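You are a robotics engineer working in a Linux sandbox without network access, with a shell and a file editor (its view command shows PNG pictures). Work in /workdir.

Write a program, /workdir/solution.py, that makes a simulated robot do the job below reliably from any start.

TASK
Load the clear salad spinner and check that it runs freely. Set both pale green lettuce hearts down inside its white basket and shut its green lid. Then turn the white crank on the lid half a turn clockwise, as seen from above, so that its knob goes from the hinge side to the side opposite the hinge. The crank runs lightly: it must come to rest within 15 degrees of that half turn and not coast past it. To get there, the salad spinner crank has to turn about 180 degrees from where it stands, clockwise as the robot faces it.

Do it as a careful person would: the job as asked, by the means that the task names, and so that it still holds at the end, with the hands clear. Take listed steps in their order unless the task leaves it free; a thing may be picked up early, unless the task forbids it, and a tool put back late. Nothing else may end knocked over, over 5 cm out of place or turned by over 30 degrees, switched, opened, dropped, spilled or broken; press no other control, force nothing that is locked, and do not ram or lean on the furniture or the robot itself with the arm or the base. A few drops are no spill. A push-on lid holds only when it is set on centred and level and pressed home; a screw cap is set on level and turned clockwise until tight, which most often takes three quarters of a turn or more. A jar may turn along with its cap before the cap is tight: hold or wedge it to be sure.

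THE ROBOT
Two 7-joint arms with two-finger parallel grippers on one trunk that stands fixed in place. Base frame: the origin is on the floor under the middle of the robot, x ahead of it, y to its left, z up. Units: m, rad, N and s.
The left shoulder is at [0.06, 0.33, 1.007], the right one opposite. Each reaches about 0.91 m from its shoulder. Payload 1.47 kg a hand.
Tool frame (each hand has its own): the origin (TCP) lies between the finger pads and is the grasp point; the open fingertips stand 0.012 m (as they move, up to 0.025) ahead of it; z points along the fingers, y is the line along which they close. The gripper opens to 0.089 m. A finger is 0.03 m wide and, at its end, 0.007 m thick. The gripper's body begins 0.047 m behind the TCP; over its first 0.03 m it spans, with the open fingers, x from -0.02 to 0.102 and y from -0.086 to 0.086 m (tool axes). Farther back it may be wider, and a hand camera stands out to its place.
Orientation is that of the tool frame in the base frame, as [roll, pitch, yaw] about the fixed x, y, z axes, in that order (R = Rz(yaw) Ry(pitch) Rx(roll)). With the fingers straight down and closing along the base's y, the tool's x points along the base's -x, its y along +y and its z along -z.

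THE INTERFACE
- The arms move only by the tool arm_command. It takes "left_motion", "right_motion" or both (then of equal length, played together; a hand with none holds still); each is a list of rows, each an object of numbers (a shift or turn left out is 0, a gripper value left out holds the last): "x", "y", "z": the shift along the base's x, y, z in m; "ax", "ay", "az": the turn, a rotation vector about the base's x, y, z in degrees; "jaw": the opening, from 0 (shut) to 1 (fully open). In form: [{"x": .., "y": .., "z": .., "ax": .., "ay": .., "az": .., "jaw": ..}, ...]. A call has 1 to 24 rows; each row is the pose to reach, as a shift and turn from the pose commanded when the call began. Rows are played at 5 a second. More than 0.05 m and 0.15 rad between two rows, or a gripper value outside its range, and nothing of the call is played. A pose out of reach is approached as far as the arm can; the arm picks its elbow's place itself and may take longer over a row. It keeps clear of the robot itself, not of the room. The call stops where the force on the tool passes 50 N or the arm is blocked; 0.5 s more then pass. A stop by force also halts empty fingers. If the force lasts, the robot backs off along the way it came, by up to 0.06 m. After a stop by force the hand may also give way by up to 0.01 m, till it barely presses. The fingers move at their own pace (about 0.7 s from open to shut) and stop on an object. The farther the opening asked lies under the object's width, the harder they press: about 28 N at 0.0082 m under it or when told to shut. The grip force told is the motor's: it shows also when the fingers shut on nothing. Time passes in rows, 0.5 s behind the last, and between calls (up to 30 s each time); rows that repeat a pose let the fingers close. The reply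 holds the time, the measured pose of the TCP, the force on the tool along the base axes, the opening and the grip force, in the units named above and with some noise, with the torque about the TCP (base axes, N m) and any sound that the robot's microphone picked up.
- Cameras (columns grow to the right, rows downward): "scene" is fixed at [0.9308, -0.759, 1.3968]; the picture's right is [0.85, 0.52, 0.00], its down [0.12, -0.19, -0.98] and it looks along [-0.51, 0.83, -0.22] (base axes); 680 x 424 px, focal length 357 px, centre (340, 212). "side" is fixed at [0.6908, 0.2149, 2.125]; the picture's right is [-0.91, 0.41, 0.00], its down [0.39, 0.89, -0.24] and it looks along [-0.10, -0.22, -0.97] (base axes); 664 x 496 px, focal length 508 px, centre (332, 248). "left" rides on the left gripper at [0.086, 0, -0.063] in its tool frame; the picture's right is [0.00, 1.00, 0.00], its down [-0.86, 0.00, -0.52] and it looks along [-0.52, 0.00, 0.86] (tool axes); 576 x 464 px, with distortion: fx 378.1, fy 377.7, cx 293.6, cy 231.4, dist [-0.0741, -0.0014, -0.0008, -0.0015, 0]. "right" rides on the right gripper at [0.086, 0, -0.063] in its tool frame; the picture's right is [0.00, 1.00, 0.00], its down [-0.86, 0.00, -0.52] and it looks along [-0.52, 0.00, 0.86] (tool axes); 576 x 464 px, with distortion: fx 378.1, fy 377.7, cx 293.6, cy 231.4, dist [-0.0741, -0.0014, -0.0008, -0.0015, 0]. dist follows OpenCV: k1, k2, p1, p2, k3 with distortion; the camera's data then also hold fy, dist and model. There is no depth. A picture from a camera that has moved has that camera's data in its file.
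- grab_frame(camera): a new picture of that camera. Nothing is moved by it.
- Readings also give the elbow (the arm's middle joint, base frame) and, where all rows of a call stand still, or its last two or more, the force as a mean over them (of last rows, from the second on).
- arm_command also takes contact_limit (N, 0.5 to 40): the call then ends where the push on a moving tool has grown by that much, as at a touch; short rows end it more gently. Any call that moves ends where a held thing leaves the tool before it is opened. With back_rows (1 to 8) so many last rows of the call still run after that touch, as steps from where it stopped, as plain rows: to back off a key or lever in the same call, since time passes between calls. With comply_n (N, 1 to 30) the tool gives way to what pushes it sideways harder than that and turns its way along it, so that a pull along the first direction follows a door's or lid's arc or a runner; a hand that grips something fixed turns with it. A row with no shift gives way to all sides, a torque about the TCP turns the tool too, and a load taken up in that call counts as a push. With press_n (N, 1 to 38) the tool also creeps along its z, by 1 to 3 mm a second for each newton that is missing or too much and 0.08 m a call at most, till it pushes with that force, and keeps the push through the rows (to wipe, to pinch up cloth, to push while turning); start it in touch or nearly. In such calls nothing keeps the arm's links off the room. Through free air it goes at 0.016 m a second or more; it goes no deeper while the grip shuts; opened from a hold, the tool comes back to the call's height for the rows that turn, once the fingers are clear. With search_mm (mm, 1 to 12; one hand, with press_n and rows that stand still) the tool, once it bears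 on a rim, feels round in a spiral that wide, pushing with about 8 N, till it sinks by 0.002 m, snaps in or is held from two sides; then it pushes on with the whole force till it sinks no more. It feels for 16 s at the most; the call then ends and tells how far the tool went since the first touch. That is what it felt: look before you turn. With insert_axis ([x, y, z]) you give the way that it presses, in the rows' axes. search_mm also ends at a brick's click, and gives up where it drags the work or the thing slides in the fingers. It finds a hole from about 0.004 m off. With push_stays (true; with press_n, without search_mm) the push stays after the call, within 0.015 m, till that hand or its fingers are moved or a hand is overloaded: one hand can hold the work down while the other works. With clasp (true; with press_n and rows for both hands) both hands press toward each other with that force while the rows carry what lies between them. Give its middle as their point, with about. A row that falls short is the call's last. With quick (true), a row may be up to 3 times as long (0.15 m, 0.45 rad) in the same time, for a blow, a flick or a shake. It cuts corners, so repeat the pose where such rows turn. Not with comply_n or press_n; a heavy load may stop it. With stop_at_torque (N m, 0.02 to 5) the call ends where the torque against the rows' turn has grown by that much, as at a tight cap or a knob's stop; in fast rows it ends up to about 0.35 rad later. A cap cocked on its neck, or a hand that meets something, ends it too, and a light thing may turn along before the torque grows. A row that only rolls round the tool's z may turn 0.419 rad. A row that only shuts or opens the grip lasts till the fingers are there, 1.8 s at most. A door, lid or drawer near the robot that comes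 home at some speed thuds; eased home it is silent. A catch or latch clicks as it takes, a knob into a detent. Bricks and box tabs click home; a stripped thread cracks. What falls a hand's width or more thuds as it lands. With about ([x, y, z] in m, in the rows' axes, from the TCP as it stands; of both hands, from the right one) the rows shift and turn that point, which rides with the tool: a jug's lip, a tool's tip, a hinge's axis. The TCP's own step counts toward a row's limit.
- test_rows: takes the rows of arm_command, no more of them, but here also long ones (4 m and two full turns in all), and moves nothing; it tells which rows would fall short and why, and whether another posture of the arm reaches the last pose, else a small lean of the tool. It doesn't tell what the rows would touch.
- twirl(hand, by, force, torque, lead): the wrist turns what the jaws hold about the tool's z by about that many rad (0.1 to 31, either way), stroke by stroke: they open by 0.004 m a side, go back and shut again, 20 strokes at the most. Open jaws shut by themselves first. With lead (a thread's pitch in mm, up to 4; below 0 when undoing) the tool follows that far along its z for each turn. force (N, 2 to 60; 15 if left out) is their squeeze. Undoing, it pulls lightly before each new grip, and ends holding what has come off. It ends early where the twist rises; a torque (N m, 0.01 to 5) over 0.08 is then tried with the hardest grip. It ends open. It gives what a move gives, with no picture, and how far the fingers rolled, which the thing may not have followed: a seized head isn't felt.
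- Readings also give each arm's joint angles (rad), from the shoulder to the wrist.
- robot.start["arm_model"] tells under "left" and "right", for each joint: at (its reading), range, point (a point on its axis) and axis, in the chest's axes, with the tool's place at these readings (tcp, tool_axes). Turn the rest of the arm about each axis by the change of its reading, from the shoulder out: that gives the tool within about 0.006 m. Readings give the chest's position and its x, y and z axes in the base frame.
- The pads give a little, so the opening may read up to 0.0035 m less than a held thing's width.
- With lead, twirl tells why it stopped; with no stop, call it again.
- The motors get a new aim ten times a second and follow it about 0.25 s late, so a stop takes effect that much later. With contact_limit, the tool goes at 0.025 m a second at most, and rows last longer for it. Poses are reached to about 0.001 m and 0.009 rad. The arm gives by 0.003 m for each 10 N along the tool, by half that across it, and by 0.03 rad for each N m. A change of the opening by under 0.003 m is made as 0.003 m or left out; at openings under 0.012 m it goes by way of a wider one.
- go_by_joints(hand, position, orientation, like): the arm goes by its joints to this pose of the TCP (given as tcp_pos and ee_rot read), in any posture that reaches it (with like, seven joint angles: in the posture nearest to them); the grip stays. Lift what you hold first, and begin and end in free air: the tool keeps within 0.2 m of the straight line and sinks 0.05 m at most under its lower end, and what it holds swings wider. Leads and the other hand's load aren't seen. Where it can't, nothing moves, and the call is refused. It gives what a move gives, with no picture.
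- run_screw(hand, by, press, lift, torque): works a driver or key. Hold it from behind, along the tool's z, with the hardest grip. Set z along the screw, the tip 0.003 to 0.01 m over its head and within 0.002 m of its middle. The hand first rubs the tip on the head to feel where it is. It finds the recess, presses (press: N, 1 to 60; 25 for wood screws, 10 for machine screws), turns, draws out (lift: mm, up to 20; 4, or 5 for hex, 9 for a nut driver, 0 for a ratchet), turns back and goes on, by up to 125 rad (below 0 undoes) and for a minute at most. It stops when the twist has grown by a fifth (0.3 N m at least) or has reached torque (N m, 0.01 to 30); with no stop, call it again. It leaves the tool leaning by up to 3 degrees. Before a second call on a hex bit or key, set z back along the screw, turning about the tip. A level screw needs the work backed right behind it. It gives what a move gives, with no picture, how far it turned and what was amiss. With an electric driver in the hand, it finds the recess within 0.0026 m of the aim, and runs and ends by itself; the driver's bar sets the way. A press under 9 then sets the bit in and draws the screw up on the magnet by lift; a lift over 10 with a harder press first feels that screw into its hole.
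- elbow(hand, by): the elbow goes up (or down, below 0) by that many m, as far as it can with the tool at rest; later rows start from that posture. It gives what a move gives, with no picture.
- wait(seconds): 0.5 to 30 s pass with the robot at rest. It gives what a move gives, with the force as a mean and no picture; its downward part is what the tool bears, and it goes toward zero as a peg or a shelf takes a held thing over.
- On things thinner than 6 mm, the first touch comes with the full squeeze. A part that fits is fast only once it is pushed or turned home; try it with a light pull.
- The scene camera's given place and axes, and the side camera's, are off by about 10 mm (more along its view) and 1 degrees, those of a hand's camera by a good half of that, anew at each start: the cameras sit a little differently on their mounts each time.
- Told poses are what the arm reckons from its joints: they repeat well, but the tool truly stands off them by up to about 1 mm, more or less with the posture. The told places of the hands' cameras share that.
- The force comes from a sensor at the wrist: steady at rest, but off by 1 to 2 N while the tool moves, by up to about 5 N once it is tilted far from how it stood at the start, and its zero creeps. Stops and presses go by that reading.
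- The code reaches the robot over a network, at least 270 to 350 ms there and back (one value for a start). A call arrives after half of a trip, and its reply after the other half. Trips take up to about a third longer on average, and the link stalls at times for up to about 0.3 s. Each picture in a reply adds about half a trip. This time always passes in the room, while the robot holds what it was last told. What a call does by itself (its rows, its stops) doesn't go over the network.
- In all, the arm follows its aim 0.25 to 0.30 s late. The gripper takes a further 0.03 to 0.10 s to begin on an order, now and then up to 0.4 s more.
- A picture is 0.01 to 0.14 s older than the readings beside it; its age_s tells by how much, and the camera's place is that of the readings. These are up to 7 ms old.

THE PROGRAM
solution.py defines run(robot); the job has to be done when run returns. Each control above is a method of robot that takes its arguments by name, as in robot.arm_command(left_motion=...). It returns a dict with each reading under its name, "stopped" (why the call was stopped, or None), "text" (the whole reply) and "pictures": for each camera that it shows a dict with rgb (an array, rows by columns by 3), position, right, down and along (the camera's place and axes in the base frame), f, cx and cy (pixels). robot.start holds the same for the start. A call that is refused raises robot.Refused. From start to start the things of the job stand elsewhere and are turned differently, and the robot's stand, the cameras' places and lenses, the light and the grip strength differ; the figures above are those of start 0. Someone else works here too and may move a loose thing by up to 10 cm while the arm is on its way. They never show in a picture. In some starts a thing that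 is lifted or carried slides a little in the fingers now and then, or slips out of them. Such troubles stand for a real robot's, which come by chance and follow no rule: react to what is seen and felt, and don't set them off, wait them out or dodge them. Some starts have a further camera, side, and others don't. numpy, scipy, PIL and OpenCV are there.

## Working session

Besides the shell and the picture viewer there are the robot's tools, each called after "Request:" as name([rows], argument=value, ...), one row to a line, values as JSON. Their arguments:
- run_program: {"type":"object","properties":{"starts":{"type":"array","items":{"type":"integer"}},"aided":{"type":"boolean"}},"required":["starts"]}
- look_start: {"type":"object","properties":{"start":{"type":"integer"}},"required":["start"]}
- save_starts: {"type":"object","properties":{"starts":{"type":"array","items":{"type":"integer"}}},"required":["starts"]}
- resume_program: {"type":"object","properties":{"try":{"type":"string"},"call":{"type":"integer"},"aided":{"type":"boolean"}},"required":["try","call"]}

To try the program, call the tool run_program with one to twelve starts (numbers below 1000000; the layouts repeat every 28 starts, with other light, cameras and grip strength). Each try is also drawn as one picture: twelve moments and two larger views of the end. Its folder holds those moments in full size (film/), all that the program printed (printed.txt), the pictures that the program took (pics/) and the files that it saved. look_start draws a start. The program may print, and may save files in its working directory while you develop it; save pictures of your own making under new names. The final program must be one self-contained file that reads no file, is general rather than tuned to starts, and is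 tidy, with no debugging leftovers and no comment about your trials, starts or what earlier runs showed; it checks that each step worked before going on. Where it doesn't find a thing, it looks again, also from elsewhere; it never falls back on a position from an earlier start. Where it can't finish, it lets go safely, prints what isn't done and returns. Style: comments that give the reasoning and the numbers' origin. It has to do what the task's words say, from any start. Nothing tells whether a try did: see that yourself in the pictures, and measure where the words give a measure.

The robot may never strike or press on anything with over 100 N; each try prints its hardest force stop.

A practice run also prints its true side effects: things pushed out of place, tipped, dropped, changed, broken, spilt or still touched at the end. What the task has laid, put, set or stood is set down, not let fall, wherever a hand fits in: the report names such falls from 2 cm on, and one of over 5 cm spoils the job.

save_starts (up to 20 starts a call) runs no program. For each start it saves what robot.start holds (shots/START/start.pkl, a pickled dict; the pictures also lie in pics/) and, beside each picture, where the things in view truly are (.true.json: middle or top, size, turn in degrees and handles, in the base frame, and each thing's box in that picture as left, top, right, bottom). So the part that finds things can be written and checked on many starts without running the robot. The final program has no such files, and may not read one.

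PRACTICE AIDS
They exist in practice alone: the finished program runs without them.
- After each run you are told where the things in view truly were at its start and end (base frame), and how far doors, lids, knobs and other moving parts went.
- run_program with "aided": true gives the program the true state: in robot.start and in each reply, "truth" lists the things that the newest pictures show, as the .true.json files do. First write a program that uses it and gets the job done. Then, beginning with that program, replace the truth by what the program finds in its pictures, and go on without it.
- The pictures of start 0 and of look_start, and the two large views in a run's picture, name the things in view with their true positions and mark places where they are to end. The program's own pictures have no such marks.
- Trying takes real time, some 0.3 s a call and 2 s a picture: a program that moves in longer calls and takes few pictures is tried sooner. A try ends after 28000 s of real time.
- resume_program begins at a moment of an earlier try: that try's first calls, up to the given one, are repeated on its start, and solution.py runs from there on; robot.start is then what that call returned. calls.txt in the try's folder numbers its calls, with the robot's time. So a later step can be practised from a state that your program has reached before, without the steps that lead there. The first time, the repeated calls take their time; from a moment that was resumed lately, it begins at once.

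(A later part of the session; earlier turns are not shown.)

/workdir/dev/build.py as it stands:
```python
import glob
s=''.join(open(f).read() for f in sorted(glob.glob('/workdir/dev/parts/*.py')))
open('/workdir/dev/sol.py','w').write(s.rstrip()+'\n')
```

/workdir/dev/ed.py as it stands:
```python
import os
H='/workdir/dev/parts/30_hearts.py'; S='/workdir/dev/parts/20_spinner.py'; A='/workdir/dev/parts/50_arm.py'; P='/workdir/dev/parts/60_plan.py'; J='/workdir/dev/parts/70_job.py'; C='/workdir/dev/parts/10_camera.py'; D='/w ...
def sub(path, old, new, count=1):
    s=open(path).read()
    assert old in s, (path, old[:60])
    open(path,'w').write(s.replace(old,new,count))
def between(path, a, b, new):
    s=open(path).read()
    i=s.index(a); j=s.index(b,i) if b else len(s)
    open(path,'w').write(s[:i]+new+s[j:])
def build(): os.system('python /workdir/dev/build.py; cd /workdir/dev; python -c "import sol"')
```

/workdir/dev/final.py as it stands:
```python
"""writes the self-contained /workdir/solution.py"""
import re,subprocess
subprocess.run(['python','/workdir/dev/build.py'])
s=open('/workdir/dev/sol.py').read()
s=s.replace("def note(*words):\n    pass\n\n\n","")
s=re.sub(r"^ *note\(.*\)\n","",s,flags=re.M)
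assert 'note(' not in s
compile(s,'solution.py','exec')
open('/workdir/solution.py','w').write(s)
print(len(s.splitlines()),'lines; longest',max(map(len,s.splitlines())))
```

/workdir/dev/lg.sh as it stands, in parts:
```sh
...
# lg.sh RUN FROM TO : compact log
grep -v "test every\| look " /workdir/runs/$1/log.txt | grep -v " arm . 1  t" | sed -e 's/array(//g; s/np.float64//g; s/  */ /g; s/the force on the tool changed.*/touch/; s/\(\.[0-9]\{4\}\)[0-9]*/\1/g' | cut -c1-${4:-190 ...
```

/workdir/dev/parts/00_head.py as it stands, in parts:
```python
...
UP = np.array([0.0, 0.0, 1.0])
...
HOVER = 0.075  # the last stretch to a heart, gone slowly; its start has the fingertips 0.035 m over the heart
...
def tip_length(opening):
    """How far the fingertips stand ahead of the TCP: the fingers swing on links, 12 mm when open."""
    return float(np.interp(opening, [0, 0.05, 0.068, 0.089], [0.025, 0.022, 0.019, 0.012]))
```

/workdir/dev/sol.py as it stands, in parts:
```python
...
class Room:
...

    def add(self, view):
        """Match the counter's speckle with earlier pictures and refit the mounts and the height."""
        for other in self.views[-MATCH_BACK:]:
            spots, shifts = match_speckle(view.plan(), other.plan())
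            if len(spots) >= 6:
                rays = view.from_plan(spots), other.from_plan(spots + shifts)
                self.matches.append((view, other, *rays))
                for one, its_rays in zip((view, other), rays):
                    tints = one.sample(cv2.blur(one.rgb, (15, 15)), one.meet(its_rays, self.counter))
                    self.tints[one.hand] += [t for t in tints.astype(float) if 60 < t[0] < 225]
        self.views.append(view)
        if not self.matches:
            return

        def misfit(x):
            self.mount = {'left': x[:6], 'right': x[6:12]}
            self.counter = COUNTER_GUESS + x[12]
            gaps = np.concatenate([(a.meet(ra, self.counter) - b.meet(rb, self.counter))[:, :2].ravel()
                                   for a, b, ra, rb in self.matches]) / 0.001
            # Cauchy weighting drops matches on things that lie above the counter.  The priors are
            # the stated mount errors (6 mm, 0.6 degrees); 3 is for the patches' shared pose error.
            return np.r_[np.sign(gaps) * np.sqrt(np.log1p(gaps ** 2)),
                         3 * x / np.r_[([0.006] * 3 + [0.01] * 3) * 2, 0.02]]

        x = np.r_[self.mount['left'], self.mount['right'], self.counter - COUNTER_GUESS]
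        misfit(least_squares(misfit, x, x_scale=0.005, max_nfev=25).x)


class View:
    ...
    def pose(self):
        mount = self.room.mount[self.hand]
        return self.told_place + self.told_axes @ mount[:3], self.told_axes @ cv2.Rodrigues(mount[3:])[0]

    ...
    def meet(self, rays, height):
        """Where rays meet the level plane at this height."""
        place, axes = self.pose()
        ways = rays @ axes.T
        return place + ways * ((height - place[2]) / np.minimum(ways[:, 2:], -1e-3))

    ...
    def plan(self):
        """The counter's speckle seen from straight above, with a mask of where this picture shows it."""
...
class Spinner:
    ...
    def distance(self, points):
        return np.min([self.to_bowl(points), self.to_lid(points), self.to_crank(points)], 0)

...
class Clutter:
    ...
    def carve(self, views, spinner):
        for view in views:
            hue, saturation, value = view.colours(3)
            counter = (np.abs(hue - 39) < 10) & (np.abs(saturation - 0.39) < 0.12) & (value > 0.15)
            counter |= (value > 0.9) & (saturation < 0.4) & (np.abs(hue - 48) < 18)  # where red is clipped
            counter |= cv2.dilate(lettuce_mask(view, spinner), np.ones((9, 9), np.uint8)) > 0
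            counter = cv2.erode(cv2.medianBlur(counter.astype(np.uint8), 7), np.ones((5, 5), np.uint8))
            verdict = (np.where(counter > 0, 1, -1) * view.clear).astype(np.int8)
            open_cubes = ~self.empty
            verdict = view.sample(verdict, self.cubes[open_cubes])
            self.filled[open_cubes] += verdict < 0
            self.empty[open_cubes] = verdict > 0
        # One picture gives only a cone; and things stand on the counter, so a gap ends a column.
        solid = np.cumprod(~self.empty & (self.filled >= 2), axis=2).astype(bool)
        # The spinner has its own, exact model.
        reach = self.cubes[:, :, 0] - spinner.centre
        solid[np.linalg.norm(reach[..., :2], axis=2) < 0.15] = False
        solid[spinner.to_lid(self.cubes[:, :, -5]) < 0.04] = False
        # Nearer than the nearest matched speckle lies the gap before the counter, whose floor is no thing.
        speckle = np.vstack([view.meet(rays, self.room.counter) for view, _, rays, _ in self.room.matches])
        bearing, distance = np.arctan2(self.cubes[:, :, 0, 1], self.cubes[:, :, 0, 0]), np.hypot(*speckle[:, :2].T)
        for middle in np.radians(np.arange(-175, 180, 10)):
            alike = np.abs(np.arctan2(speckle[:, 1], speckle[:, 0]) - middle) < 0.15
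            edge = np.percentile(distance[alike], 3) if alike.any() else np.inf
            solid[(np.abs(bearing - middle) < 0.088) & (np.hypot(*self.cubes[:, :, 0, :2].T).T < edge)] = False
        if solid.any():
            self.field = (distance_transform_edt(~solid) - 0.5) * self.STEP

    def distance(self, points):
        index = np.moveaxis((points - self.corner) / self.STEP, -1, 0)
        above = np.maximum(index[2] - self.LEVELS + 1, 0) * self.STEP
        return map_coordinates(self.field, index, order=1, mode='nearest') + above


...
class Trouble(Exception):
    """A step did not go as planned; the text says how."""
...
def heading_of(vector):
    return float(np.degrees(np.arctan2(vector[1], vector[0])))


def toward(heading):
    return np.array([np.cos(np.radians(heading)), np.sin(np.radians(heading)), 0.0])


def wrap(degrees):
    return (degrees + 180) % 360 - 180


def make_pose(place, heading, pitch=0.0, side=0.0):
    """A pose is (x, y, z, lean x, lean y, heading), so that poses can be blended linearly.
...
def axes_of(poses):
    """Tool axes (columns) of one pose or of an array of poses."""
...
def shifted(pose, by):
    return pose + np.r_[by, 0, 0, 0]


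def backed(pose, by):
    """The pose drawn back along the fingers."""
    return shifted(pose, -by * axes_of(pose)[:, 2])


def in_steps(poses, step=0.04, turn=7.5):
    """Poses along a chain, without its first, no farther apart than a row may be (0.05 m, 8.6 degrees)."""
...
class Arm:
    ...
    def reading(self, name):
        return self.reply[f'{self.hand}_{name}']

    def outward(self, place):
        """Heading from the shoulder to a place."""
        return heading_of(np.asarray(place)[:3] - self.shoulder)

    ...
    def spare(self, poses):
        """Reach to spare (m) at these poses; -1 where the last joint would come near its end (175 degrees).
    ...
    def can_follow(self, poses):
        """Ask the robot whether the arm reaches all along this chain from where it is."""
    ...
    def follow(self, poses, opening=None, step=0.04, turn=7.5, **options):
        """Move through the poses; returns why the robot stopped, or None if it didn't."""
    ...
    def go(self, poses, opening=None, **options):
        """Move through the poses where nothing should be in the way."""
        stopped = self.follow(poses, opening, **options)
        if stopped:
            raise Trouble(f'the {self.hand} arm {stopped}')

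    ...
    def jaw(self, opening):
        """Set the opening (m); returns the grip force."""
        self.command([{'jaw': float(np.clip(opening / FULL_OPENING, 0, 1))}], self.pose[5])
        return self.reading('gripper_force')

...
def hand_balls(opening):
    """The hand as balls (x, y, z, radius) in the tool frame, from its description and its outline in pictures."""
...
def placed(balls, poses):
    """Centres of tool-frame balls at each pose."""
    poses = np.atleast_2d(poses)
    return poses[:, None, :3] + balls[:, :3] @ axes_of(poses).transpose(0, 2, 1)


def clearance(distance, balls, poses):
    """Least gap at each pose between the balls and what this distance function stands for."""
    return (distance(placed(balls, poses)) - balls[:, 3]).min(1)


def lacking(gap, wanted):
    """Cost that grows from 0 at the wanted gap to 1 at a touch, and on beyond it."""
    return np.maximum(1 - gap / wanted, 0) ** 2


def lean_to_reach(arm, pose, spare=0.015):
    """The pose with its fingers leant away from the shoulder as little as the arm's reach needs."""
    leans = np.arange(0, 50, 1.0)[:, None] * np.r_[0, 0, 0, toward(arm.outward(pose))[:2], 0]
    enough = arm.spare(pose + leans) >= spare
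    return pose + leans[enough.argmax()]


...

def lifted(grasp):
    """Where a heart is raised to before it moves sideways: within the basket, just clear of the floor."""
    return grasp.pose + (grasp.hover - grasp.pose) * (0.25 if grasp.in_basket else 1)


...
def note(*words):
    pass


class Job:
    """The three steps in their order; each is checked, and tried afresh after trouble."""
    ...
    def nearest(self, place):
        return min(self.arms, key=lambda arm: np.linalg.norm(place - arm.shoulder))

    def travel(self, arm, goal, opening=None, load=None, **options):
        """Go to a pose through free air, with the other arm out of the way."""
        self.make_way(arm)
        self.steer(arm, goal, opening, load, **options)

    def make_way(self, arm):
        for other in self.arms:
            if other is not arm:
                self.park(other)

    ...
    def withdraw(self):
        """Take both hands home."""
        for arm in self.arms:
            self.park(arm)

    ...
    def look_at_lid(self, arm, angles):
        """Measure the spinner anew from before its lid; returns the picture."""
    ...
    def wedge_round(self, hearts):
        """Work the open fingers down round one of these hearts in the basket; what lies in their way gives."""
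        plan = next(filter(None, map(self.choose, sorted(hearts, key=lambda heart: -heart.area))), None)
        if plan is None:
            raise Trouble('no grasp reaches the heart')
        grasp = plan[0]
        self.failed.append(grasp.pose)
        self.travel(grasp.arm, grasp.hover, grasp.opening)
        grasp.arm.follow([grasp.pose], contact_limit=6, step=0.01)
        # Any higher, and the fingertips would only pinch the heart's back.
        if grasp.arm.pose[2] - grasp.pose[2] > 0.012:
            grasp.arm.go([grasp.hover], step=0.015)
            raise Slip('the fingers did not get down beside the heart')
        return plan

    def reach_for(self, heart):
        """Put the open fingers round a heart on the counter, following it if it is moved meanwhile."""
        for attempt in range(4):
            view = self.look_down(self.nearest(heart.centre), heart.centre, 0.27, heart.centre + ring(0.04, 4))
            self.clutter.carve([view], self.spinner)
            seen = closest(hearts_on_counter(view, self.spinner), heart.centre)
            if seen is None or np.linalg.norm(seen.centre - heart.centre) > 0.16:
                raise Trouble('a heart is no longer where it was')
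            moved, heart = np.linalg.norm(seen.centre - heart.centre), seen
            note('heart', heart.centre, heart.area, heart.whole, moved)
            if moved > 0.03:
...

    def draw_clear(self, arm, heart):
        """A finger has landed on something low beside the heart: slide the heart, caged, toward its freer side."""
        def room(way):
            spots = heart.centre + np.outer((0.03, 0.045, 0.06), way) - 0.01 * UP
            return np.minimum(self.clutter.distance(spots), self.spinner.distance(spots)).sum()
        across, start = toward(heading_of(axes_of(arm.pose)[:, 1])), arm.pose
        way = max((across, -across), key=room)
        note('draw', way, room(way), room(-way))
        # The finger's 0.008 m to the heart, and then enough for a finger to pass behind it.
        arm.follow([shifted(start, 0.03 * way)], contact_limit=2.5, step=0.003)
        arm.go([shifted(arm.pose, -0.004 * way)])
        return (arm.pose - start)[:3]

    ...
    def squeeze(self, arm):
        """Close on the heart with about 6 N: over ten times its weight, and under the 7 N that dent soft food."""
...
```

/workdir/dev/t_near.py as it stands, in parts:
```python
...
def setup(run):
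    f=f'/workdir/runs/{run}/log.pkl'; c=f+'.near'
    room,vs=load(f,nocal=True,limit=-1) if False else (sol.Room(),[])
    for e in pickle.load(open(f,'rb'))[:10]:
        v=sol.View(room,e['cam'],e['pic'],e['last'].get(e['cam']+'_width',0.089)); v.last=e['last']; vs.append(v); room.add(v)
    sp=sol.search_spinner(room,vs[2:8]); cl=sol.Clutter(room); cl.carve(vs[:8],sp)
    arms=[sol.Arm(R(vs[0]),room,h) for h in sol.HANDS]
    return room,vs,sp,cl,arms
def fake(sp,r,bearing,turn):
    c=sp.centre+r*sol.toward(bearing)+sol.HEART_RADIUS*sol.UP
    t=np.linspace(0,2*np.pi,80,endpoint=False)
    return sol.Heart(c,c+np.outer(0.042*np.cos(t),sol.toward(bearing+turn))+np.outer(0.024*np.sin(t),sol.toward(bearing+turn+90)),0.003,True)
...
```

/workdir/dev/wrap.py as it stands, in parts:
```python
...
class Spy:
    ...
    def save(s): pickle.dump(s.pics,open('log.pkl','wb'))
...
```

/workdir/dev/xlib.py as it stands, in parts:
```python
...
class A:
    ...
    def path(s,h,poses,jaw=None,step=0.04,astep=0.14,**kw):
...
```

View /workdir/view/speckle.png

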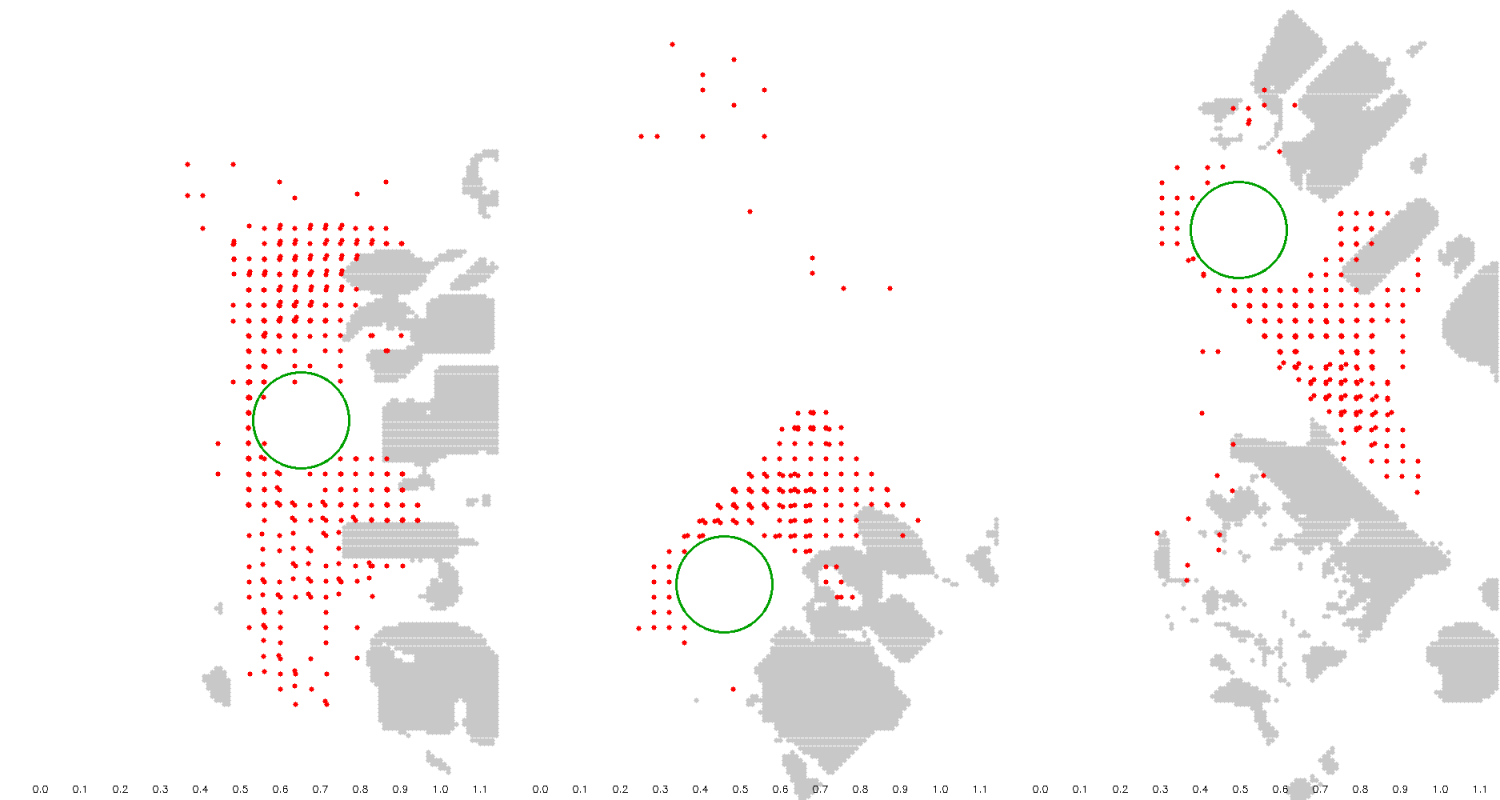

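```bash
cd /workdir/dev; python - <<'E'
from ed import *
sub(C,'''    def add(self, view):
''','''    def speckle(self):
        """The spots where two pictures agree on bare counter; they lie about 0.04 m apart."""
        return np.vstack([view.meet(rays, self.counter) for view, _, rays, _ in self.matches])

    def add(self, view):
''')
sub(H,"speckle = np.vstack([view.meet(rays, self.room.counter) for view, _, rays, _ in self.room.matches])","speckle = self.room.speckle()")
sub(P,'''def lifted(grasp):''','''def plan_nudges(arms, heart, spinner, clutter):
    """(arm, poses) that push a heart out of a tight spot with the back of the shut fingers, the best first.

    It goes 0.07 m, so that it gets clear of the bowl even when it can only be pushed along the wall.
    """
    balls, speckle = hand_balls(0), spinner.room.speckle()
    pitch, side = np.array(list(itertools.product(range(-45, 46, 5), range(-30, 31, 10)))).T
    options = []
    for bearing in range(0, 360, 10):
        way = toward(bearing)
        if way @ (heart.centre - spinner.centre) < 0:
            continue
        end = heart.centre + 0.07 * way
        room = spinner.distance(end + np.outer((0, 0.1, 0.2), UP)).min()
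        # Its tip has to stay on bare counter, well within the edge; the third nearest spot, since a match can be false.
        bare = np.sort(np.linalg.norm((speckle - end - 0.04 * way)[:, :2], axis=1))[:3][-1]
        # The fingers go down 0.008 m behind the heart, and reach as far below its middle.
        rear = heart.outline[np.argmin(heart.outline @ way)]
        start = (rear + heart.centre) / 2 + way * ((rear - heart.centre) @ way / 2 - 0.015)
        for arm, flip in itertools.product(arms, (-90, 90)):
            heading = arm.outward(start) + wrap(bearing + flip - arm.outward(start))
            poses = np.array([backed(make_pose(start, heading, p, s), tip_length(0) - 0.008)
                              for p, s in zip(pitch, side)])
            back, push = (np.c_[ways, 0 * ways] for ways in (-axes_of(poses)[:, :, 2], np.tile(way, (len(poses), 1))))
            chains = np.array([poses + HOVER * back, poses, poses + 0.078 * push, poses + 0.07 * push,
                               poses + 0.07 * push + HOVER * back])
            stages = np.vstack([chains, (chains[1:] + chains[:-1]) / 2]).reshape(-1, 6)
            gap, crowd, reach = (values.reshape(-1, len(poses)).min(0) for values in (
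                clearance(spinner.distance, balls, stages), clearance(clutter.distance, balls, stages),
                arm.spare(stages)))
            cost = (5 * lacking(gap, 0.015) + np.minimum(lacking(crowd, 0.015), 6) + 10 * lacking(room, 0.08)
                    + (max(bare - 0.035, 0) / 0.015) ** 2 + (side / 20) ** 2 + (pitch / 45) ** 2
                    + ((heading - arm.outward(start)) / 140) ** 2 + 2 * np.linalg.norm(start - arm.shoulder))
            fit = np.nonzero((gap > 0.003) & (reach > 0.008))[0]
            options += [(cost[i], (arm, chains[:, i])) for i in fit[np.argsort(cost[fit])[:1]]]
    return [nudge for _, nudge in sorted(options, key=lambda option: option[0])]


def lifted(grasp):''')
sub(J,'''            if plan is None:
                raise Trouble('no grasp reaches the heart')
            grasp = plan[0]
            arm = grasp.arm
''','''            if plan is None:
                self.nudge(heart)
                continue
            grasp = plan[0]
            arm = grasp.arm
''')
sub(J,"for attempt in range(4):","for attempt in range(6):")
sub(J,'''    def draw_clear(self, arm, heart):''','''    def nudge(self, heart):
        """Push a heart that no grasp reaches, as one that lies along the bowl's wall, to where it has room."""
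        for arm, poses in plan_nudges(self.arms, heart, self.spinner, self.clutter)[:8]:
            self.make_way(arm)
            if arm.can_follow(poses):
                note('nudge', arm.hand, poses[1], poses[2])
                self.travel(arm, poses[0], 0.0)
                # A heart slides under less than 1 N, so anything firmer ends the push.
                if not arm.follow([poses[1]], contact_limit=2.5, step=0.01):
                    arm.follow([poses[2]], contact_limit=3, step=0.004)
                    arm.go([arm.pose + poses[3] - poses[2]])
                arm.go([backed(arm.pose, HOVER)], step=0.02)
                return
        raise Trouble('no grasp reaches the heart')

    def draw_clear(self, arm, heart):''')
build()
E
cat > t_nudge.py <<'E'
from t_near import *
for run in sys.argv[1:]:
    room,vs,sp,cl,arms=setup(run); print(run,sp.state)
    for b in (45,70,90,120,150,180,210,240,270,290,315):
        for r in (0.128,0.142):
            h=fake(sp,r,b+sp.hinge,90); t=time.time(); n=sol.plan_nudges(arms,h,sp,cl)
            if not n: print(b,r,'none'); continue
            a,p=n[0]; w=p[2]-p[1]; e=h.centre+w[:3]*0.07/0.078
            print(b,r,len(n),'%.1fs'%(time.time()-t),a.hand,'way-radial %.0f'%sol.wrap(sol.heading_of(w)-b-sp.hinge),'from',h.centre[:2],'to',e[:2],'r %.3f'%np.linalg.norm((e-sp.centre)[:2]),p[1][3:],'gap %.4f'%sol.clearance(sp.distance,sol.hand_balls(0),sol.in_steps(p,0.01)).min(),'low %.4f'%((sol.placed(sol.hand_balls(0),p)[...,2]-sol.hand_balls(0)[:,3]).min()-room.counter),flush=True)
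E
time python t_nudge.py 036_start0 036_start20
```

```text
036_start0 [ 0.652 -0.052  0.029 90.445]
45 0.128 2 2.8s left way-radial -85 from [0.743 0.039] to [ 0.796 -0.006] r 0.151 [  3.698 -42.265  50.   ] gap 0.0087 low 0.0081
45 0.142 4 2.8s left way-radial -55 from [0.753 0.049] to [0.822 0.037] r 0.191 [ 14.487 -33.017  80.   ] gap 0.0047 low 0.0082
70 0.128 7 2.7s left way-radial 90 from [0.696 0.069] to [0.63  0.093] r 0.146 [  8.533 -35.031  70.   ] gap 0.0084 low 0.0082
70 0.142 14 2.7s left way-radial 60 from [0.701 0.082] to [0.656 0.135] r 0.187 [  3.963 -35.837  40.   ] gap 0.0082 low 0.0095
90 0.128 13 2.7s left way-radial -70 from [0.652 0.076] to [0.718 0.1  ] r 0.166 [ 16.237 -15.374 -70.   ] gap 0.0053 low 0.0100
90 0.142 22 2.7s left way-radial 70 from [0.652 0.09 ] to [0.587 0.114] r 0.179 [  0.846 -26.913  70.   ] gap 0.0138 low 0.0092
120 0.128 17 2.9s left way-radial -80 from [0.588 0.059] to [0.642 0.104] r 0.156 [ 12.856 -15.321 -50.   ] gap 0.0088 low 0.0105
120 0.142 29 2.8s right way-radial -70 from [0.581 0.071] to [0.626 0.125] r 0.178 [ 19.151 -16.07  140.   ] gap 0.0146 low 0.0097
150 0.128 18 2.9s left way-radial -80 from [0.542 0.012] to [0.565 0.078] r 0.156 [ 18.794  -6.84  -20.   ] gap 0.0088 low 0.0105
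150 0.142 34 2.8s right way-radial -70 from [0.529 0.019] to [0.542 0.088] r 0.178 [ 44.316  -7.814 -10.   ] gap 0.0124 low 0.0074
180 0.128 19 2.8s right way-radial -80 from [ 0.524 -0.052] to [0.512 0.017] r 0.156 [19.696  3.473 10.   ] gap 0.0088 low 0.0105
180 0.142 31 2.8s right way-radial -80 from [ 0.51  -0.052] to [0.498 0.017] r 0.169 [44.316  7.814 10.   ] gap 0.0153 low 0.0074
210 0.128 17 2.9s right way-radial 80 from [ 0.542 -0.116] to [ 0.566 -0.181] r 0.156 [18.794  6.84  20.   ] gap 0.0087 low 0.0105
210 0.142 34 2.9s right way-radial 70 from [ 0.529 -0.123] to [ 0.542 -0.192] r 0.179 [44.316  7.814 10.   ] gap 0.0124 low 0.0074
240 0.128 14 2.7s right way-radial 80 from [ 0.588 -0.163] to [ 0.642 -0.208] r 0.156 [12.856 15.321 50.   ] gap 0.0087 low 0.0105
240 0.142 26 2.6s right way-radial 70 from [ 0.581 -0.175] to [ 0.626 -0.228] r 0.179 [34.472 28.925 40.   ] gap 0.0124 low 0.0074
270 0.128 10 2.7s right way-radial 80 from [ 0.652 -0.18 ] to [ 0.721 -0.192] r 0.156 [ 3.473 19.696 80.   ] gap 0.0087 low 0.0105
270 0.142 18 2.8s right way-radial 70 from [ 0.652 -0.194] to [ 0.718 -0.218] r 0.179 [   8.551   23.492 -110.   ] gap 0.0146 low 0.0097
290 0.128 8 2.8s right way-radial -80 from [ 0.696 -0.172] to [ 0.636 -0.207] r 0.156 [  2.321  35.981 -60.   ] gap 0.0091 low 0.0082
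290 0.142 14 2.8s right way-radial -80 from [ 0.701 -0.185] to [ 0.64 -0.22] r 0.169 [  4.821  31.651 -60.   ] gap 0.0140 low 0.0089
315 0.128 2 2.9s right way-radial 75 from [ 0.743 -0.142] to [ 0.804 -0.107] r 0.161 [  2.321  35.981 -60.   ] gap 0.0076 low 0.0082
315 0.142 4 2.8s right way-radial 55 from [ 0.753 -0.152] to [ 0.822 -0.14 ] r 0.191 [ 14.487  33.017 -80.   ] gap 0.0046 low 0.0082
036_start20 [  0.46   -0.462 -45.427  89.984]
45 0.128 2 2.7s right way-radial -70 from [ 0.588 -0.463] to [ 0.612 -0.528] r 0.166 [-21.35  -29.054  20.   ] gap 0.0049 low 0.0082
45 0.142 5 2.8s right way-radial -50 from [ 0.602 -0.463] to [ 0.647 -0.516] r 0.195 [-16.553 -26.944  40.   ] gap 0.0033 low 0.0085
70 0.128 5 2.9s right way-radial 85 from [ 0.577 -0.408] to [ 0.553 -0.343] r 0.151 [-20.072 -17.947  20.   ] gap 0.0051 low 0.0092
70 0.142 11 2.8s right way-radial -55 from [ 0.589 -0.403] to [ 0.65  -0.438] r 0.191 [ -6.34  -30.981  60.   ] gap 0.0069 low 0.0085
90 0.128 8 2.9s right way-radial 75 from [ 0.551 -0.372] to [ 0.516 -0.311] r 0.161 [-20.981 -23.66   30.   ] gap 0.0077 low 0.0085
90 0.142 16 3.0s right way-radial -65 from [ 0.561 -0.362] to [ 0.627 -0.386] r 0.183 [-10.261 -28.191  70.   ] gap 0.0149 low 0.0090
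120 0.128 16 3.1s right way-radial -75 from [ 0.494 -0.338] to [ 0.564 -0.338] r 0.161 [ 10. -20. -90.] gap 0.0077 low 0.0100
120 0.142 28 3.0s right way-radial 65 from [ 0.498 -0.325] to [ 0.444 -0.28 ] r 0.183 [-16.07  -19.151  50.   ] gap 0.0125 low 0.0097
150 0.128 18 3.0s right way-radial -75 from [ 0.428 -0.338] to [ 0.489 -0.303] r 0.161 [ 18.66  -12.321 -60.   ] gap 0.0077 low 0.0100
150 0.142 29 2.9s right way-radial -65 from [ 0.424 -0.324] to [ 0.478 -0.279] r 0.183 [ 19.284 -22.981 130.   ] gap 0.0149 low 0.0090
180 0.128 17 2.9s right way-radial -75 from [ 0.37 -0.37] to [ 0.405 -0.31 ] r 0.161 [ 22.321  -1.34  -30.   ] gap 0.0077 low 0.0100
180 0.142 28 2.8s right way-radial -75 from [ 0.36 -0.36] to [ 0.395 -0.3  ] r 0.174 [ 38.971 -22.5   -30.   ] gap 0.0140 low 0.0074
210 0.128 18 2.9s right way-radial 75 from [ 0.337 -0.428] to [ 0.302 -0.488] r 0.161 [ 12.321 -18.66  -30.   ] gap 0.0077 low 0.0100
210 0.142 27 2.9s right way-radial 85 from [ 0.323 -0.424] to [ 0.299 -0.49 ] r 0.163 [ 42.286 -15.391 -20.   ] gap 0.0151 low 0.0074
240 0.128 10 2.9s right way-radial 75 from [ 0.336 -0.494] to [ 0.336 -0.564] r 0.161 [ 20. -10.  -0.] gap 0.0077 low 0.0100
240 0.142 17 2.8s right way-radial 85 from [ 0.323 -0.497] to [ 0.335 -0.566] r 0.163 [44.316  7.814 10.   ] gap 0.0151 low 0.0074
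270 0.128 10 2.9s right way-radial -75 from [ 0.369 -0.551] to [ 0.308 -0.516] r 0.161 [  15.      25.981 -120.   ] gap 0.0076 low 0.0090
270 0.142 16 2.9s right way-radial -65 from [ 0.359 -0.561] to [ 0.293 -0.537] r 0.183 [  10.261   28.191 -110.   ] gap 0.0149 low 0.0090
290 0.128 10 3.0s right way-radial -75 from [ 0.405 -0.577] to [ 0.336 -0.565] r 0.161 [   6.078   34.468 -100.   ] gap 0.0076 low 0.0084
290 0.142 14 2.9s right way-radial -65 from [ 0.399 -0.59 ] to [ 0.329 -0.59 ] r 0.183 [ 10.  25. -90.] gap 0.0128 low 0.0092
315 0.128 7 2.9s right way-radial -80 from [ 0.459 -0.59 ] to [ 0.39  -0.602] r 0.157 [ 24.335  34.754 -80.   ] gap 0.0090 low 0.0081
315 0.142 13 2.8s right way-radial -90 from [ 0.459 -0.604] to [ 0.389 -0.604] r 0.159 [ 20.  35. -90.] gap 0.0183 low 0.0076
real	2m10.949s
user	2m11.002s
sys	0m0.850s
```

```bash
cd /workdir/dev; python - <<'E'
from ed import *
sub(P,'''        if way @ (heart.centre - spinner.centre) < 0:
            continue
        end = heart.centre + 0.07 * way
        room = spinner.distance(end + np.outer((0, 0.1, 0.2), UP)).min()
''','''        end = heart.centre + 0.07 * way
        room = spinner.distance(end + np.outer((0, 0.1, 0.2), UP)).min()
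        if way @ (heart.centre - spinner.centre) < 0 or room < 0.02:  # into the bowl, or under the lid
            continue
''')
build()
E
cat > nearsolution.py <<'E'
"""dev only: first lays each heart along the bowl's wall, to exercise the nudge"""
import sys; sys.path.insert(0,'/workdir/dev')
import numpy as np
np.set_printoptions(precision=4,suppress=True,linewidth=250)
import sol, wrap as W
from sol import *
def lay(job,rng):
    sp=job.spinner
    heart=job.outside.pop(0)
    side=np.sign(wrap(heading_of(heart.centre-sp.centre)-sp.hinge))
    grasp,_=job.reach_for(heart); arm=grasp.arm
    job.squeeze(arm); arm.go([grasp.hover],step=0.02)
    b=sp.hinge+side*rng.uniform(80,135); n=toward(b); out=arm.outward(sp.centre)
    h=out+min((wrap(b+90-out),wrap(b-90-out)),key=abs)
    p=np.r_[sp.centre[:2]+0.19*n[:2],grasp.pose[2]+0.004,-18*n[:2],h]; p=lean_to_reach(arm,p,0.01)
    job.travel(arm,backed(p,0.07),load=grasp.load); arm.follow([backed(p,-0.006)],contact_limit=2,step=0.005)
    arm.jaw(arm.reading('width')+0.014); arm.go([backed(p,0.1)])
    q=np.r_[sp.centre[:2]+0.24*n[:2],sp.centre[2]+0.022,-25*n[:2],h]; q=backed(lean_to_reach(arm,q,0.012),0.015)
    arm.go([backed(q,0.08)],0.0); arm.follow([q],contact_limit=3,step=0.01)
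    arm.follow([shifted(q,-(0.24-0.031-rng.uniform(0.122,0.136))*n)],contact_limit=2.5,step=0.004)
    arm.go([shifted(arm.pose,0.006*n)]); arm.go([backed(arm.pose,0.09)]); sol.note('DEV LAID',b)
def run(robot):
    import signal
    def late(*a): raise TimeoutError('dev watchdog')
    signal.signal(signal.SIGALRM,late); signal.alarm(2400); signal.signal(signal.SIGVTALRM,late); signal.setitimer(signal.ITIMER_VIRTUAL,600)
    r=W.Spy(robot); sol.note=r.note
    rng=np.random.default_rng(); plain=sol.Job.load
    def load(job):
        job.look_at_lid(job.nearest(job.spinner.centre),[job.spinner.angle])
        for _ in range(2):
            try: lay(job,rng)
            except Trouble as t: print('dev lay failed',t)
        job.withdraw(); job.outside=[]
        plain(job)
    sol.Job.load=load
    sol.Job.shut_lid=sol.Job.turn_crank=lambda job: None
    try: sol.run(r)
    finally: r.save()
E
cp nearsolution.py ../solution.py
```

```text
(no output)
```

Request:
run_program(starts=[2,5,20])

```text
start 2: the program ran to its end; ended at 366 s after 186 calls; force stops 0; side effects: none; picture: runs/039_start2/film.png
truly, at the start (base frame, m): lettuce heart middle [0.579, 0.345, 0.932], turned -90.0 degrees; salad spinner basket inside top [0.65, 0.05, 0.926], turned -90.0 degrees; lettuce heart middle [0.657, -0.306, 0.93], turned 2.0 degrees; salad spinner lid middle [0.782, 0.05, 1.172], turned to 90.0 degrees (shut 0.0, open 100.0); salad spinner crank middle [0.808, 0.05, 1.137], turned to -90.0 degrees (shut 0.0, open 360.0)
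truly, at the end (base frame, m): lettuce heart middle [0.669, 0.019, 0.948], turned -114.0 degrees; salad spinner basket inside top [0.65, 0.051, 0.926], turned -95.0 degrees; lettuce heart middle [0.643, 0.086, 0.946], turned -71.0 degrees; salad spinner lid middle [0.783, 0.051, 1.172], turned to 90.0 degrees (shut 0.0, open 100.0); salad spinner crank middle [0.809, 0.051, 1.137], turned to -90.0 degrees (shut 0.0, open 360.0)
truly, parts that move: salad spinner lid turns from 0 (shut) to 100 (open) degrees: 90 at the start, 90 to 90 on the way, 90 at the end; salad spinner crank turns from 0 (shut) to 360 (open) degrees: -90 at the start, -90 to -90 on the way, -90 at the end; salad spinner basket turns from 0 (shut) to 360 (open) degrees: -0 at the start, -0 to 5.6 on the way, 5.1 at the end; coffee mill crank turns from 0 (shut) to 360 (open) degrees: 0 at the start, 0 to 0 on the way, 0 at the end; nutcracker lever turns from 0 (shut) to 105 (open) degrees: 105 at the start, 105 to 105 on the way, 105 at the end; coffee mill drawer slides from 0 (shut) to 75 (open) mm: 0 at the start, 0 to 0 on the way, 0 at the end; dumpling press lever turns from 0 (shut) to 105 (open) degrees: 105 at the start, 105 to 105 on the way, 105 at the end; peninsula top drawer slides from 0 (shut) to 408 (open) mm: 0 at the start, 0 to 0 on the way, 0 at the end
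dev lay failed what the left hand held slipped out of its fingers
Done: both hearts are in the basket, the lid is shut and the crank has made half a turn.

start 5: the program ran to its end; ended at 425 s after 208 calls; force stops 0; side effects: none; picture: runs/039_start5/film.png
truly, at the start (base frame, m): lettuce heart middle [0.517, 0.352, 0.932], turned -144.0 degrees; salad spinner basket inside top [0.65, 0.05, 0.926], turned -90.0 degrees; lettuce heart middle [0.583, -0.331, 0.93], turned -40.0 degrees; salad spinner lid middle [0.782, 0.05, 1.172], turned to 90.0 degrees (shut 0.0, open 100.0); salad spinner crank middle [0.808, 0.05, 1.137], turned to -90.0 degrees (shut 0.0, open 360.0)
truly, at the end (base frame, m): lettuce heart middle [0.682, 0.02, 0.948], turned -101.0 degrees; salad spinner basket inside top [0.651, 0.05, 0.926], turned -90.0 degrees; lettuce heart middle [0.638, 0.075, 0.946], turned -69.0 degrees; salad spinner lid middle [0.783, 0.05, 1.172], turned to 89.9 degrees (shut 0.0, open 100.0); salad spinner crank middle [0.809, 0.05, 1.137], turned to -90.0 degrees (shut 0.0, open 360.0)
truly, parts that move: salad spinner lid turns from 0 (shut) to 100 (open) degrees: 90 at the start, 89.8 to 90 on the way, 89.9 at the end; salad spinner crank turns from 0 (shut) to 360 (open) degrees: -90 at the start, -90 to -90 on the way, -90 at the end; salad spinner basket turns from 0 (shut) to 360 (open) degrees: -0 at the start, -0.6 to 0.2 on the way, 0.2 at the end; peninsula top drawer slides from 0 (shut) to 408 (open) mm: 0 at the start, 0 to 0 on the way, 0 at the end; peninsula third drawer slides from 0 (shut) to 408 (open) mm: 0 at the start, 0 to 0 on the way, 0 at the end; dumpling press lever turns from 0 (shut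) to 105 (open) degrees: 105 at the start, 105 to 105 on the way, 105 at the end; coffee mill drawer slides from 0 (shut) to 75 (open) mm: 0 at the start, 0 to 0 on the way, 0 at the end; coffee mill crank turns from 0 (shut) to 360 (open) degrees: 0 at the start, 0 to 0 on the way, 0 at the end
Done: both hearts are in the basket, the lid is shut and the crank has made half a turn.

start 20: the program ran to its end; ended at 540 s after 277 calls; force stops 0; side effects: none; picture: runs/039_start20/film.png
truly, at the start (base frame, m): lettuce heart middle [0.701, -0.172, 0.932], turned 154.0 degrees; salad spinner basket inside top [0.46, -0.46, 0.926], turned -135.0 degrees; lettuce heart middle [0.178, -0.6, 0.93], turned -100.0 degrees; salad spinner lid middle [0.553, -0.553, 1.172], turned to 90.0 degrees (shut 0.0, open 100.0); salad spinner crank middle [0.572, -0.572, 1.137], turned to -90.0 degrees (shut 0.0, open 360.0); salad spinner basket middle [0.46, -0.46, 0.958], turned to -0.0 degrees (shut 0.0, open 360.0); salad spinner middle [0.464, -0.464, 0.975], turned -135.0 degrees
truly, at the end (base frame, m): lettuce heart middle [0.458, -0.492, 0.948], turned 94.0 degrees; salad spinner basket inside top [0.464, -0.459, 0.926], turned -135.0 degrees; lettuce heart middle [0.505, -0.459, 0.946], turned -54.0 degrees; salad spinner lid middle [0.557, -0.553, 1.172], turned to 90.0 degrees (shut 0.0, open 100.0); salad spinner crank middle [0.575, -0.571, 1.137], turned to -90.0 degrees (shut 0.0, open 360.0); salad spinner basket middle [0.464, -0.459, 0.958], turned to 0.3 degrees (shut 0.0, open 360.0); salad spinner middle [0.468, -0.463, 0.975], turned -135.0 degrees
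truly, parts that move: salad spinner lid turns from 0 (shut) to 100 (open) degrees: 90 at the start, 90 to 90 on the way, 90 at the end; salad spinner crank turns from 0 (shut) to 360 (open) degrees: -90 at the start, -90 to -90 on the way, -90 at the end; salad spinner basket turns from 0 (shut) to 360 (open) degrees: -0 at the start, -0 to 0.5 on the way, 0.3 at the end; coffee mill crank turns from 0 (shut) to 360 (open) degrees: 0 at the start, 0 to 0 on the way, 0 at the end; dumpling press lever turns from 0 (shut) to 105 (open) degrees: 105 at the start, 105 to 105 on the way, 105 at the end; peninsula top drawer slides from 0 (shut) to 408 (open) mm: 0 at the start, 0 to 0 on the way, 0 at the end; peninsula third drawer slides from 0 (shut) to 408 (open) mm: 0 at the start, 0 to 0 on the way, 0 at the end; coffee mill drawer slides from 0 (shut) to 75 (open) mm: 0 at the start, 0 to 0 on the way, 0 at the end
Trying again: what the right hand held slipped out of its fingers
Done: both hearts are in the basket, the lid is shut and the crank has made half a turn.
```

```bash
cd /workdir; for s in 2 5 20; do echo == $s; grep -A4 "# nudge\|DEV LAID" runs/039_start$s/log.txt | grep -v "test every\| wai \| look \|^--" | sed -e 's/array(//g; s/np.float64//g; s/  */ /g; s/\(\.[0-9]\{4\}\)[0-9]*/\1/g; s/ e [0-9.]* q \[[^]]*\]//; s/the force on the tool changed.*/touch/' | cut -c1-170 | grep "nudge\|contact\|DEV"; grep "# heart\|# grasp\|# nudge\|left the tool\|# survey" runs/039_start$s/log.txt | sed -e 's/array(//g; s/np.float64//g; s/  */ /g; s/\(\.[0-9]\{4\}\)[0-9]*/\1/g; s/ e [0-9.]* q \[[^]]*\]//' | cut -c1-140; done
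```

```text
== 2
 # DEV LAID -98.4475
 # nudge right [ 0.6879 -0.0812 0.9464 -0.8637 31.611 -70. ] [ 0.6146 -0.1079 0.9464 -0.8637 31.611 -70. ]
149 arm R 8 {'contact_limit': 2.5} t 288.9 p [0.6884, -0.0818, 0.9459] F [1.7, -0.5, -0.2] w 0.0 18.9
150 arm R 20 {'contact_limit': 3} t 293.8 p [0.6146, -0.1078, 0.9465] F [1.5, -0.6, -0.1] w 0.0 19.4
 # survey [ 0.6484 0.0472 0.0948 90.1161] [[ 0.6578, -0.3089, 0.9332]), [0.5754, 0.3451, 0.9332])] 0.9112
 # heart [ 0.6573 -0.3085 0.9328] 0.0027 True 0.0007
 # grasp right [ 0.6561 -0.3101 0.9402 9.9939 0.349 2. ] [ 0.6431 -0.3106 1.0141 9.9939 0.349 2. ] 0.0587 10 0
 # heart [0.5767 0.3458 0.9329] 0.0026 True 0.0016
 # grasp left [ 0.5781 0.3445 0.9396 1.0453 9.9452 84. ] [ 0.5767 0.3315 1.0135 1.0453 9.9452 84. ] 0.0628 10 0
80 arm L 16 {'contact_limit': 2} t 153.6 p [0.5673, 0.2212, 0.9467] F [0.1, 0.3, -0.4] w 0.0449 0.1 stopped in row 15 (left hand): the held 
 # survey [ 0.6487 0.0482 0.0065 90.0374] [[0.5647, 0.2099, 0.9322]), [ 0.6349, -0.0861, 0.9322])] 0.9101
 # heart [0.566 0.2093 0.9322] 0.0026 True 0.0015
 # grasp left [ 0.5714 0.2123 0.9393 -28.7736 -27.7863 -136. ] [ 0.6061 0.2458 0.9968 -28.7736 -27.7863 -136. ] 0.0632 40 0
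 # heart [ 0.6337 -0.0852 0.9319] 0.0027 True 0.0015
 # nudge right [ 0.6879 -0.0812 0.9464 -0.8637 31.611 -70. ] [ 0.6146 -0.1079 0.9464 -0.8637 31.611 -70. ]
 # heart [ 0.563 -0.0815 0.9319] 0.0022 True 0.0707
 # heart [ 0.5644 -0.0825 0.9318] 0.0022 True 0.0017
 # grasp right [ 0.5649 -0.0892 0.9408 -10.5816 33.601 114. ] [ 0.5779 -0.1304 1.002 -10.5816 33.601 114. ] 0.0644 35 -4
== 5
 # DEV LAID 100.1974
 # DEV LAID -116.4489
 # nudge left [ 0.6764 0.1879 0.9462 -5.2094 -29.5442 80. ] [ 0.5996 0.2014 0.9462 -5.2094 -29.5442 80. ]
116 arm L 8 {'contact_limit': 2.5} t 222.9 p [0.6765, 0.1876, 0.9463] F [0.2, -0.4, 0.3] w 0.0 15.7
117 arm L 20 {'contact_limit': 3} t 227.8 p [0.5997, 0.2015, 0.946] F [0.2, -0.2, 0.4] w 0.0 15.1
 # nudge right [ 0.6494 -0.0879 0.946 0. 30. -90. ] [ 0.5714 -0.0879 0.946 0. 30. -90. ]
167 arm R 8 {'contact_limit': 2.5} t 329.0 p [0.6493, -0.0923, 0.953] F [2.4, 1.1, -0.2] w 0.0 13.2 stopped in row 8 (right hand): touch
 # nudge right [ 0.6498 -0.0883 0.9456 0. 30. -90. ] [ 0.5718 -0.0883 0.9456 0. 30. -90. ]
175 arm R 8 {'contact_limit': 2.5} t 353.5 p [0.6486, -0.0878, 0.9453] F [1.5, 0.8, -0.5] w 0.0 11.4
176 arm R 20 {'contact_limit': 3} t 358.3 p [0.5726, -0.0886, 0.9464] F [2.4, 1.1, 0.0] w 0.0 12.3
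 # survey [ 0.6506 0.0509 -0.1042 90.0129] [[0.5198, 0.3562, 0.9309]), [ 0.5831, -0.332 , 0.9309])] 0.9089
 # heart [0.52 0.356 0.931] 0.0026 True 0.0002
 # grasp left [ 0.5198 0.354 0.9376 8.6603 5. 30. ] [ 0.5085 0.3475 1.0115 8.6603 5. 30. ] 0.0637 10 0
 # heart [ 0.5821 -0.3319 0.931 ] 0.0028 True 0.0010
 # grasp right [ 0.5804 -0.3319 0.9383 7.6604 -6.4279 -40. ] [ 0.5704 -0.3236 1.0122 7.6604 -6.4279 -40. ] 0.0593 10 0
 # survey [ 0.6499 0.0519 -0.8381 89.6623] [[0.6236, 0.1807, 0.9315]), [ 0.5948, -0.0742, 0.9315])] 0.9095
 # heart [0.6228 0.1814 0.9315] 0.0020 True 0.0010
 # nudge left [ 0.6764 0.1879 0.9462 -5.2094 -29.5442 80. ] [ 0.5996 0.2014 0.9462 -5.2094 -29.5442 80. ]
 # heart [0.5653 0.163 0.9316] 0.0026 True 0.0603
 # heart [0.5639 0.1632 0.9314] 0.0025 True 0.0014
 # grasp left [ 0.5633 0.173 0.9411 9.5656 -44.6934 -88. ] [ 0.5521 0.2255 0.9935 9.5656 -44.6934 -88. ] 0.0712 45 8
 # heart [ 0.592 -0.075 0.9312] 0.0028 True 0.0029
 # nudge right [ 0.6494 -0.0879 0.946 0. 30. -90. ] [ 0.5714 -0.0879 0.946 0. 30. -90. ]
 # heart [ 0.5932 -0.0754 0.9309] 0.0029 True 0.0013
 # nudge right [ 0.6498 -0.0883 0.9456 0. 30. -90. ] [ 0.5718 -0.0883 0.9456 0. 30. -90. ]
 # heart [ 0.5383 -0.0616 0.9304] 0.0027 True 0.0566
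 # heart [ 0.5388 -0.0625 0.9304] 0.0028 True 0.0010
 # grasp right [ 0.5381 -0.0694 0.9371 -4.7038 44.7535 96. ] [ 0.5437 -0.1221 0.9902 -4.7038 44.7535 96. ] 0.0600 45 0
== 20
 # DEV LAID 71.0480
 # DEV LAID -149.0819
 # nudge right [ 0.4495 -0.3187 0.945 -0. -30. 90. ] [ 0.5275 -0.3187 0.945 -0. -30. 90. ]
144 arm R 8 {'contact_limit': 2.5} t 288.1 p [0.4499, -0.3183, 0.9445] F [-0.5, 0.1, 0.0] w 0.0 20.9
145 arm R 20 {'contact_limit': 3} t 293.1 p [0.5279, -0.3189, 0.9448] F [-0.5, 0.1, 0.0] w 0.0 20.8
 # nudge right [ 0.3841 -0.5725 0.945 19.2836 22.9813 -130. ] [ 0.3243 -0.5223 0.945 19.2836 22.9813 -130. ]
185 arm R 8 {'contact_limit': 2.5} t 367.1 p [0.384, -0.5724, 0.9448] F [0.3, -0.1, -0.3] w 0.0 20.8
186 arm R 20 {'contact_limit': 3} t 372.1 p [0.3247, -0.5223, 0.9453] F [0.4, -0.2, -0.3] w 0.0 21.1
 # survey [ 0.4601 -0.4617 -45.3367 89.7921] [[ 0.7034, -0.1774, 0.9308])] 0.9088
 # survey [ 0.4599 -0.462 -45.3537 89.6964] [[ 0.7036, -0.1766, 0.931 ]), [ 0.1779, -0.5994, 0.931 ])] 0.9090
 # heart [ 0.7048 -0.1748 0.9305] 0.0027 True 0.0022
 # grasp right [ 0.7029 -0.1752 0.937 7.6604 -6.4279 -40. ] [ 0.6929 -0.1669 1.0109 7.6604 -6.4279 -40. ] 0.0641 10 0
 # heart [ 0.1752 -0.6034 0.9303] 0.0029 True 0.0048
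 # grasp right [ 0.1743 -0.602 0.9377 -1.3917 -9.9027 -98. ] [ 0.1761 -0.5891 1.0116 -1.3917 -9.9027 -98. ] 0.0588 10 0
 # survey [ 0.4631 -0.4607 -45.7299 89.9827] [[ 0.5042, -0.3294, 0.9303]), [ 0.3441, -0.5266, 0.9303])] 0.9082
 # heart [ 0.504 -0.3341 0.9303] 0.0021 True 0.0046
 # nudge right [ 0.4495 -0.3187 0.945 -0. -30. 90. ] [ 0.5275 -0.3187 0.945 -0. -30. 90. ]
 # heart [ 0.556 -0.3539 0.9303] 0.0025 True 0.0556
 # heart [ 0.557 -0.354 0.9303] 0.0024 True 0.0009
 # grasp right [ 0.5591 -0.3502 0.9392 -9.9292 -23.2897 76. ] [ 0.5717 -0.3207 1.007 -9.9292 -23.2897 76. ] 0.0635 -25 4
168 arm R 4 t 331.3 p [0.5662, -0.3331, 0.9776] F [-0.8, 0.1, -0.1] w 0.0468 0.0 stopped in row 3 (right hand): the held thing left the tool
 # heart [ 0.347 -0.5276 0.9303] 0.0029 True 0.0030
 # nudge right [ 0.3841 -0.5725 0.945 19.2836 22.9813 -130. ] [ 0.3243 -0.5223 0.945 19.2836 22.9813 -130. ]
 # heart [ 0.307 -0.4694 0.9303] 0.0027 True 0.0706
 # heart [ 0.3068 -0.4702 0.9303] 0.0029 True 0.0008
 # grasp right [ 0.3021 -0.4632 0.9386 23.3219 -38.6922 -64. ] [ 0.2746 -0.4176 0.9915 23.3219 -38.6922 -64. ] 0.0688 45 4
 # survey [ 0.4641 -0.4613 -45.5342 89.9415] [[ 0.5596, -0.3446, 0.9303])] 0.9083
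 # heart [ 0.5583 -0.3544 0.9303] 0.0025 True 0.0098
 # grasp right [ 0.5595 -0.3504 0.9393 -9.9292 -23.2897 76. ] [ 0.5721 -0.3209 1.0071 -9.9292 -23.2897 76. ] 0.0654 -25 4
```

```bash
cd /workdir; python - <<'E'
from PIL import Image
ims=[Image.open(f'/workdir/runs/038_start2162/pics/{n}.png') for n in ('067_left','085_right','119_left','148_right','156_right','177_right')]
W,H=ims[0].size
m=Image.new('RGB',(W*3,H*2))
for i,im in enumerate(ims): m.paste(im,((i%3)*W,(i//3)*H))
m.resize((W*3*3//4,H*2*3//4)).save('/workdir/view/d2162.png')
E
python dev/final.py; awk 'length>120{print FNR": "length}' solution.py; grep -c "note(" solution.py; diff solution.py dev/good_v4.py | grep -c '^[<>]'; cp solution.py dev/good_v5.py
```

```text
1584 lines; longest 120
0
63
```

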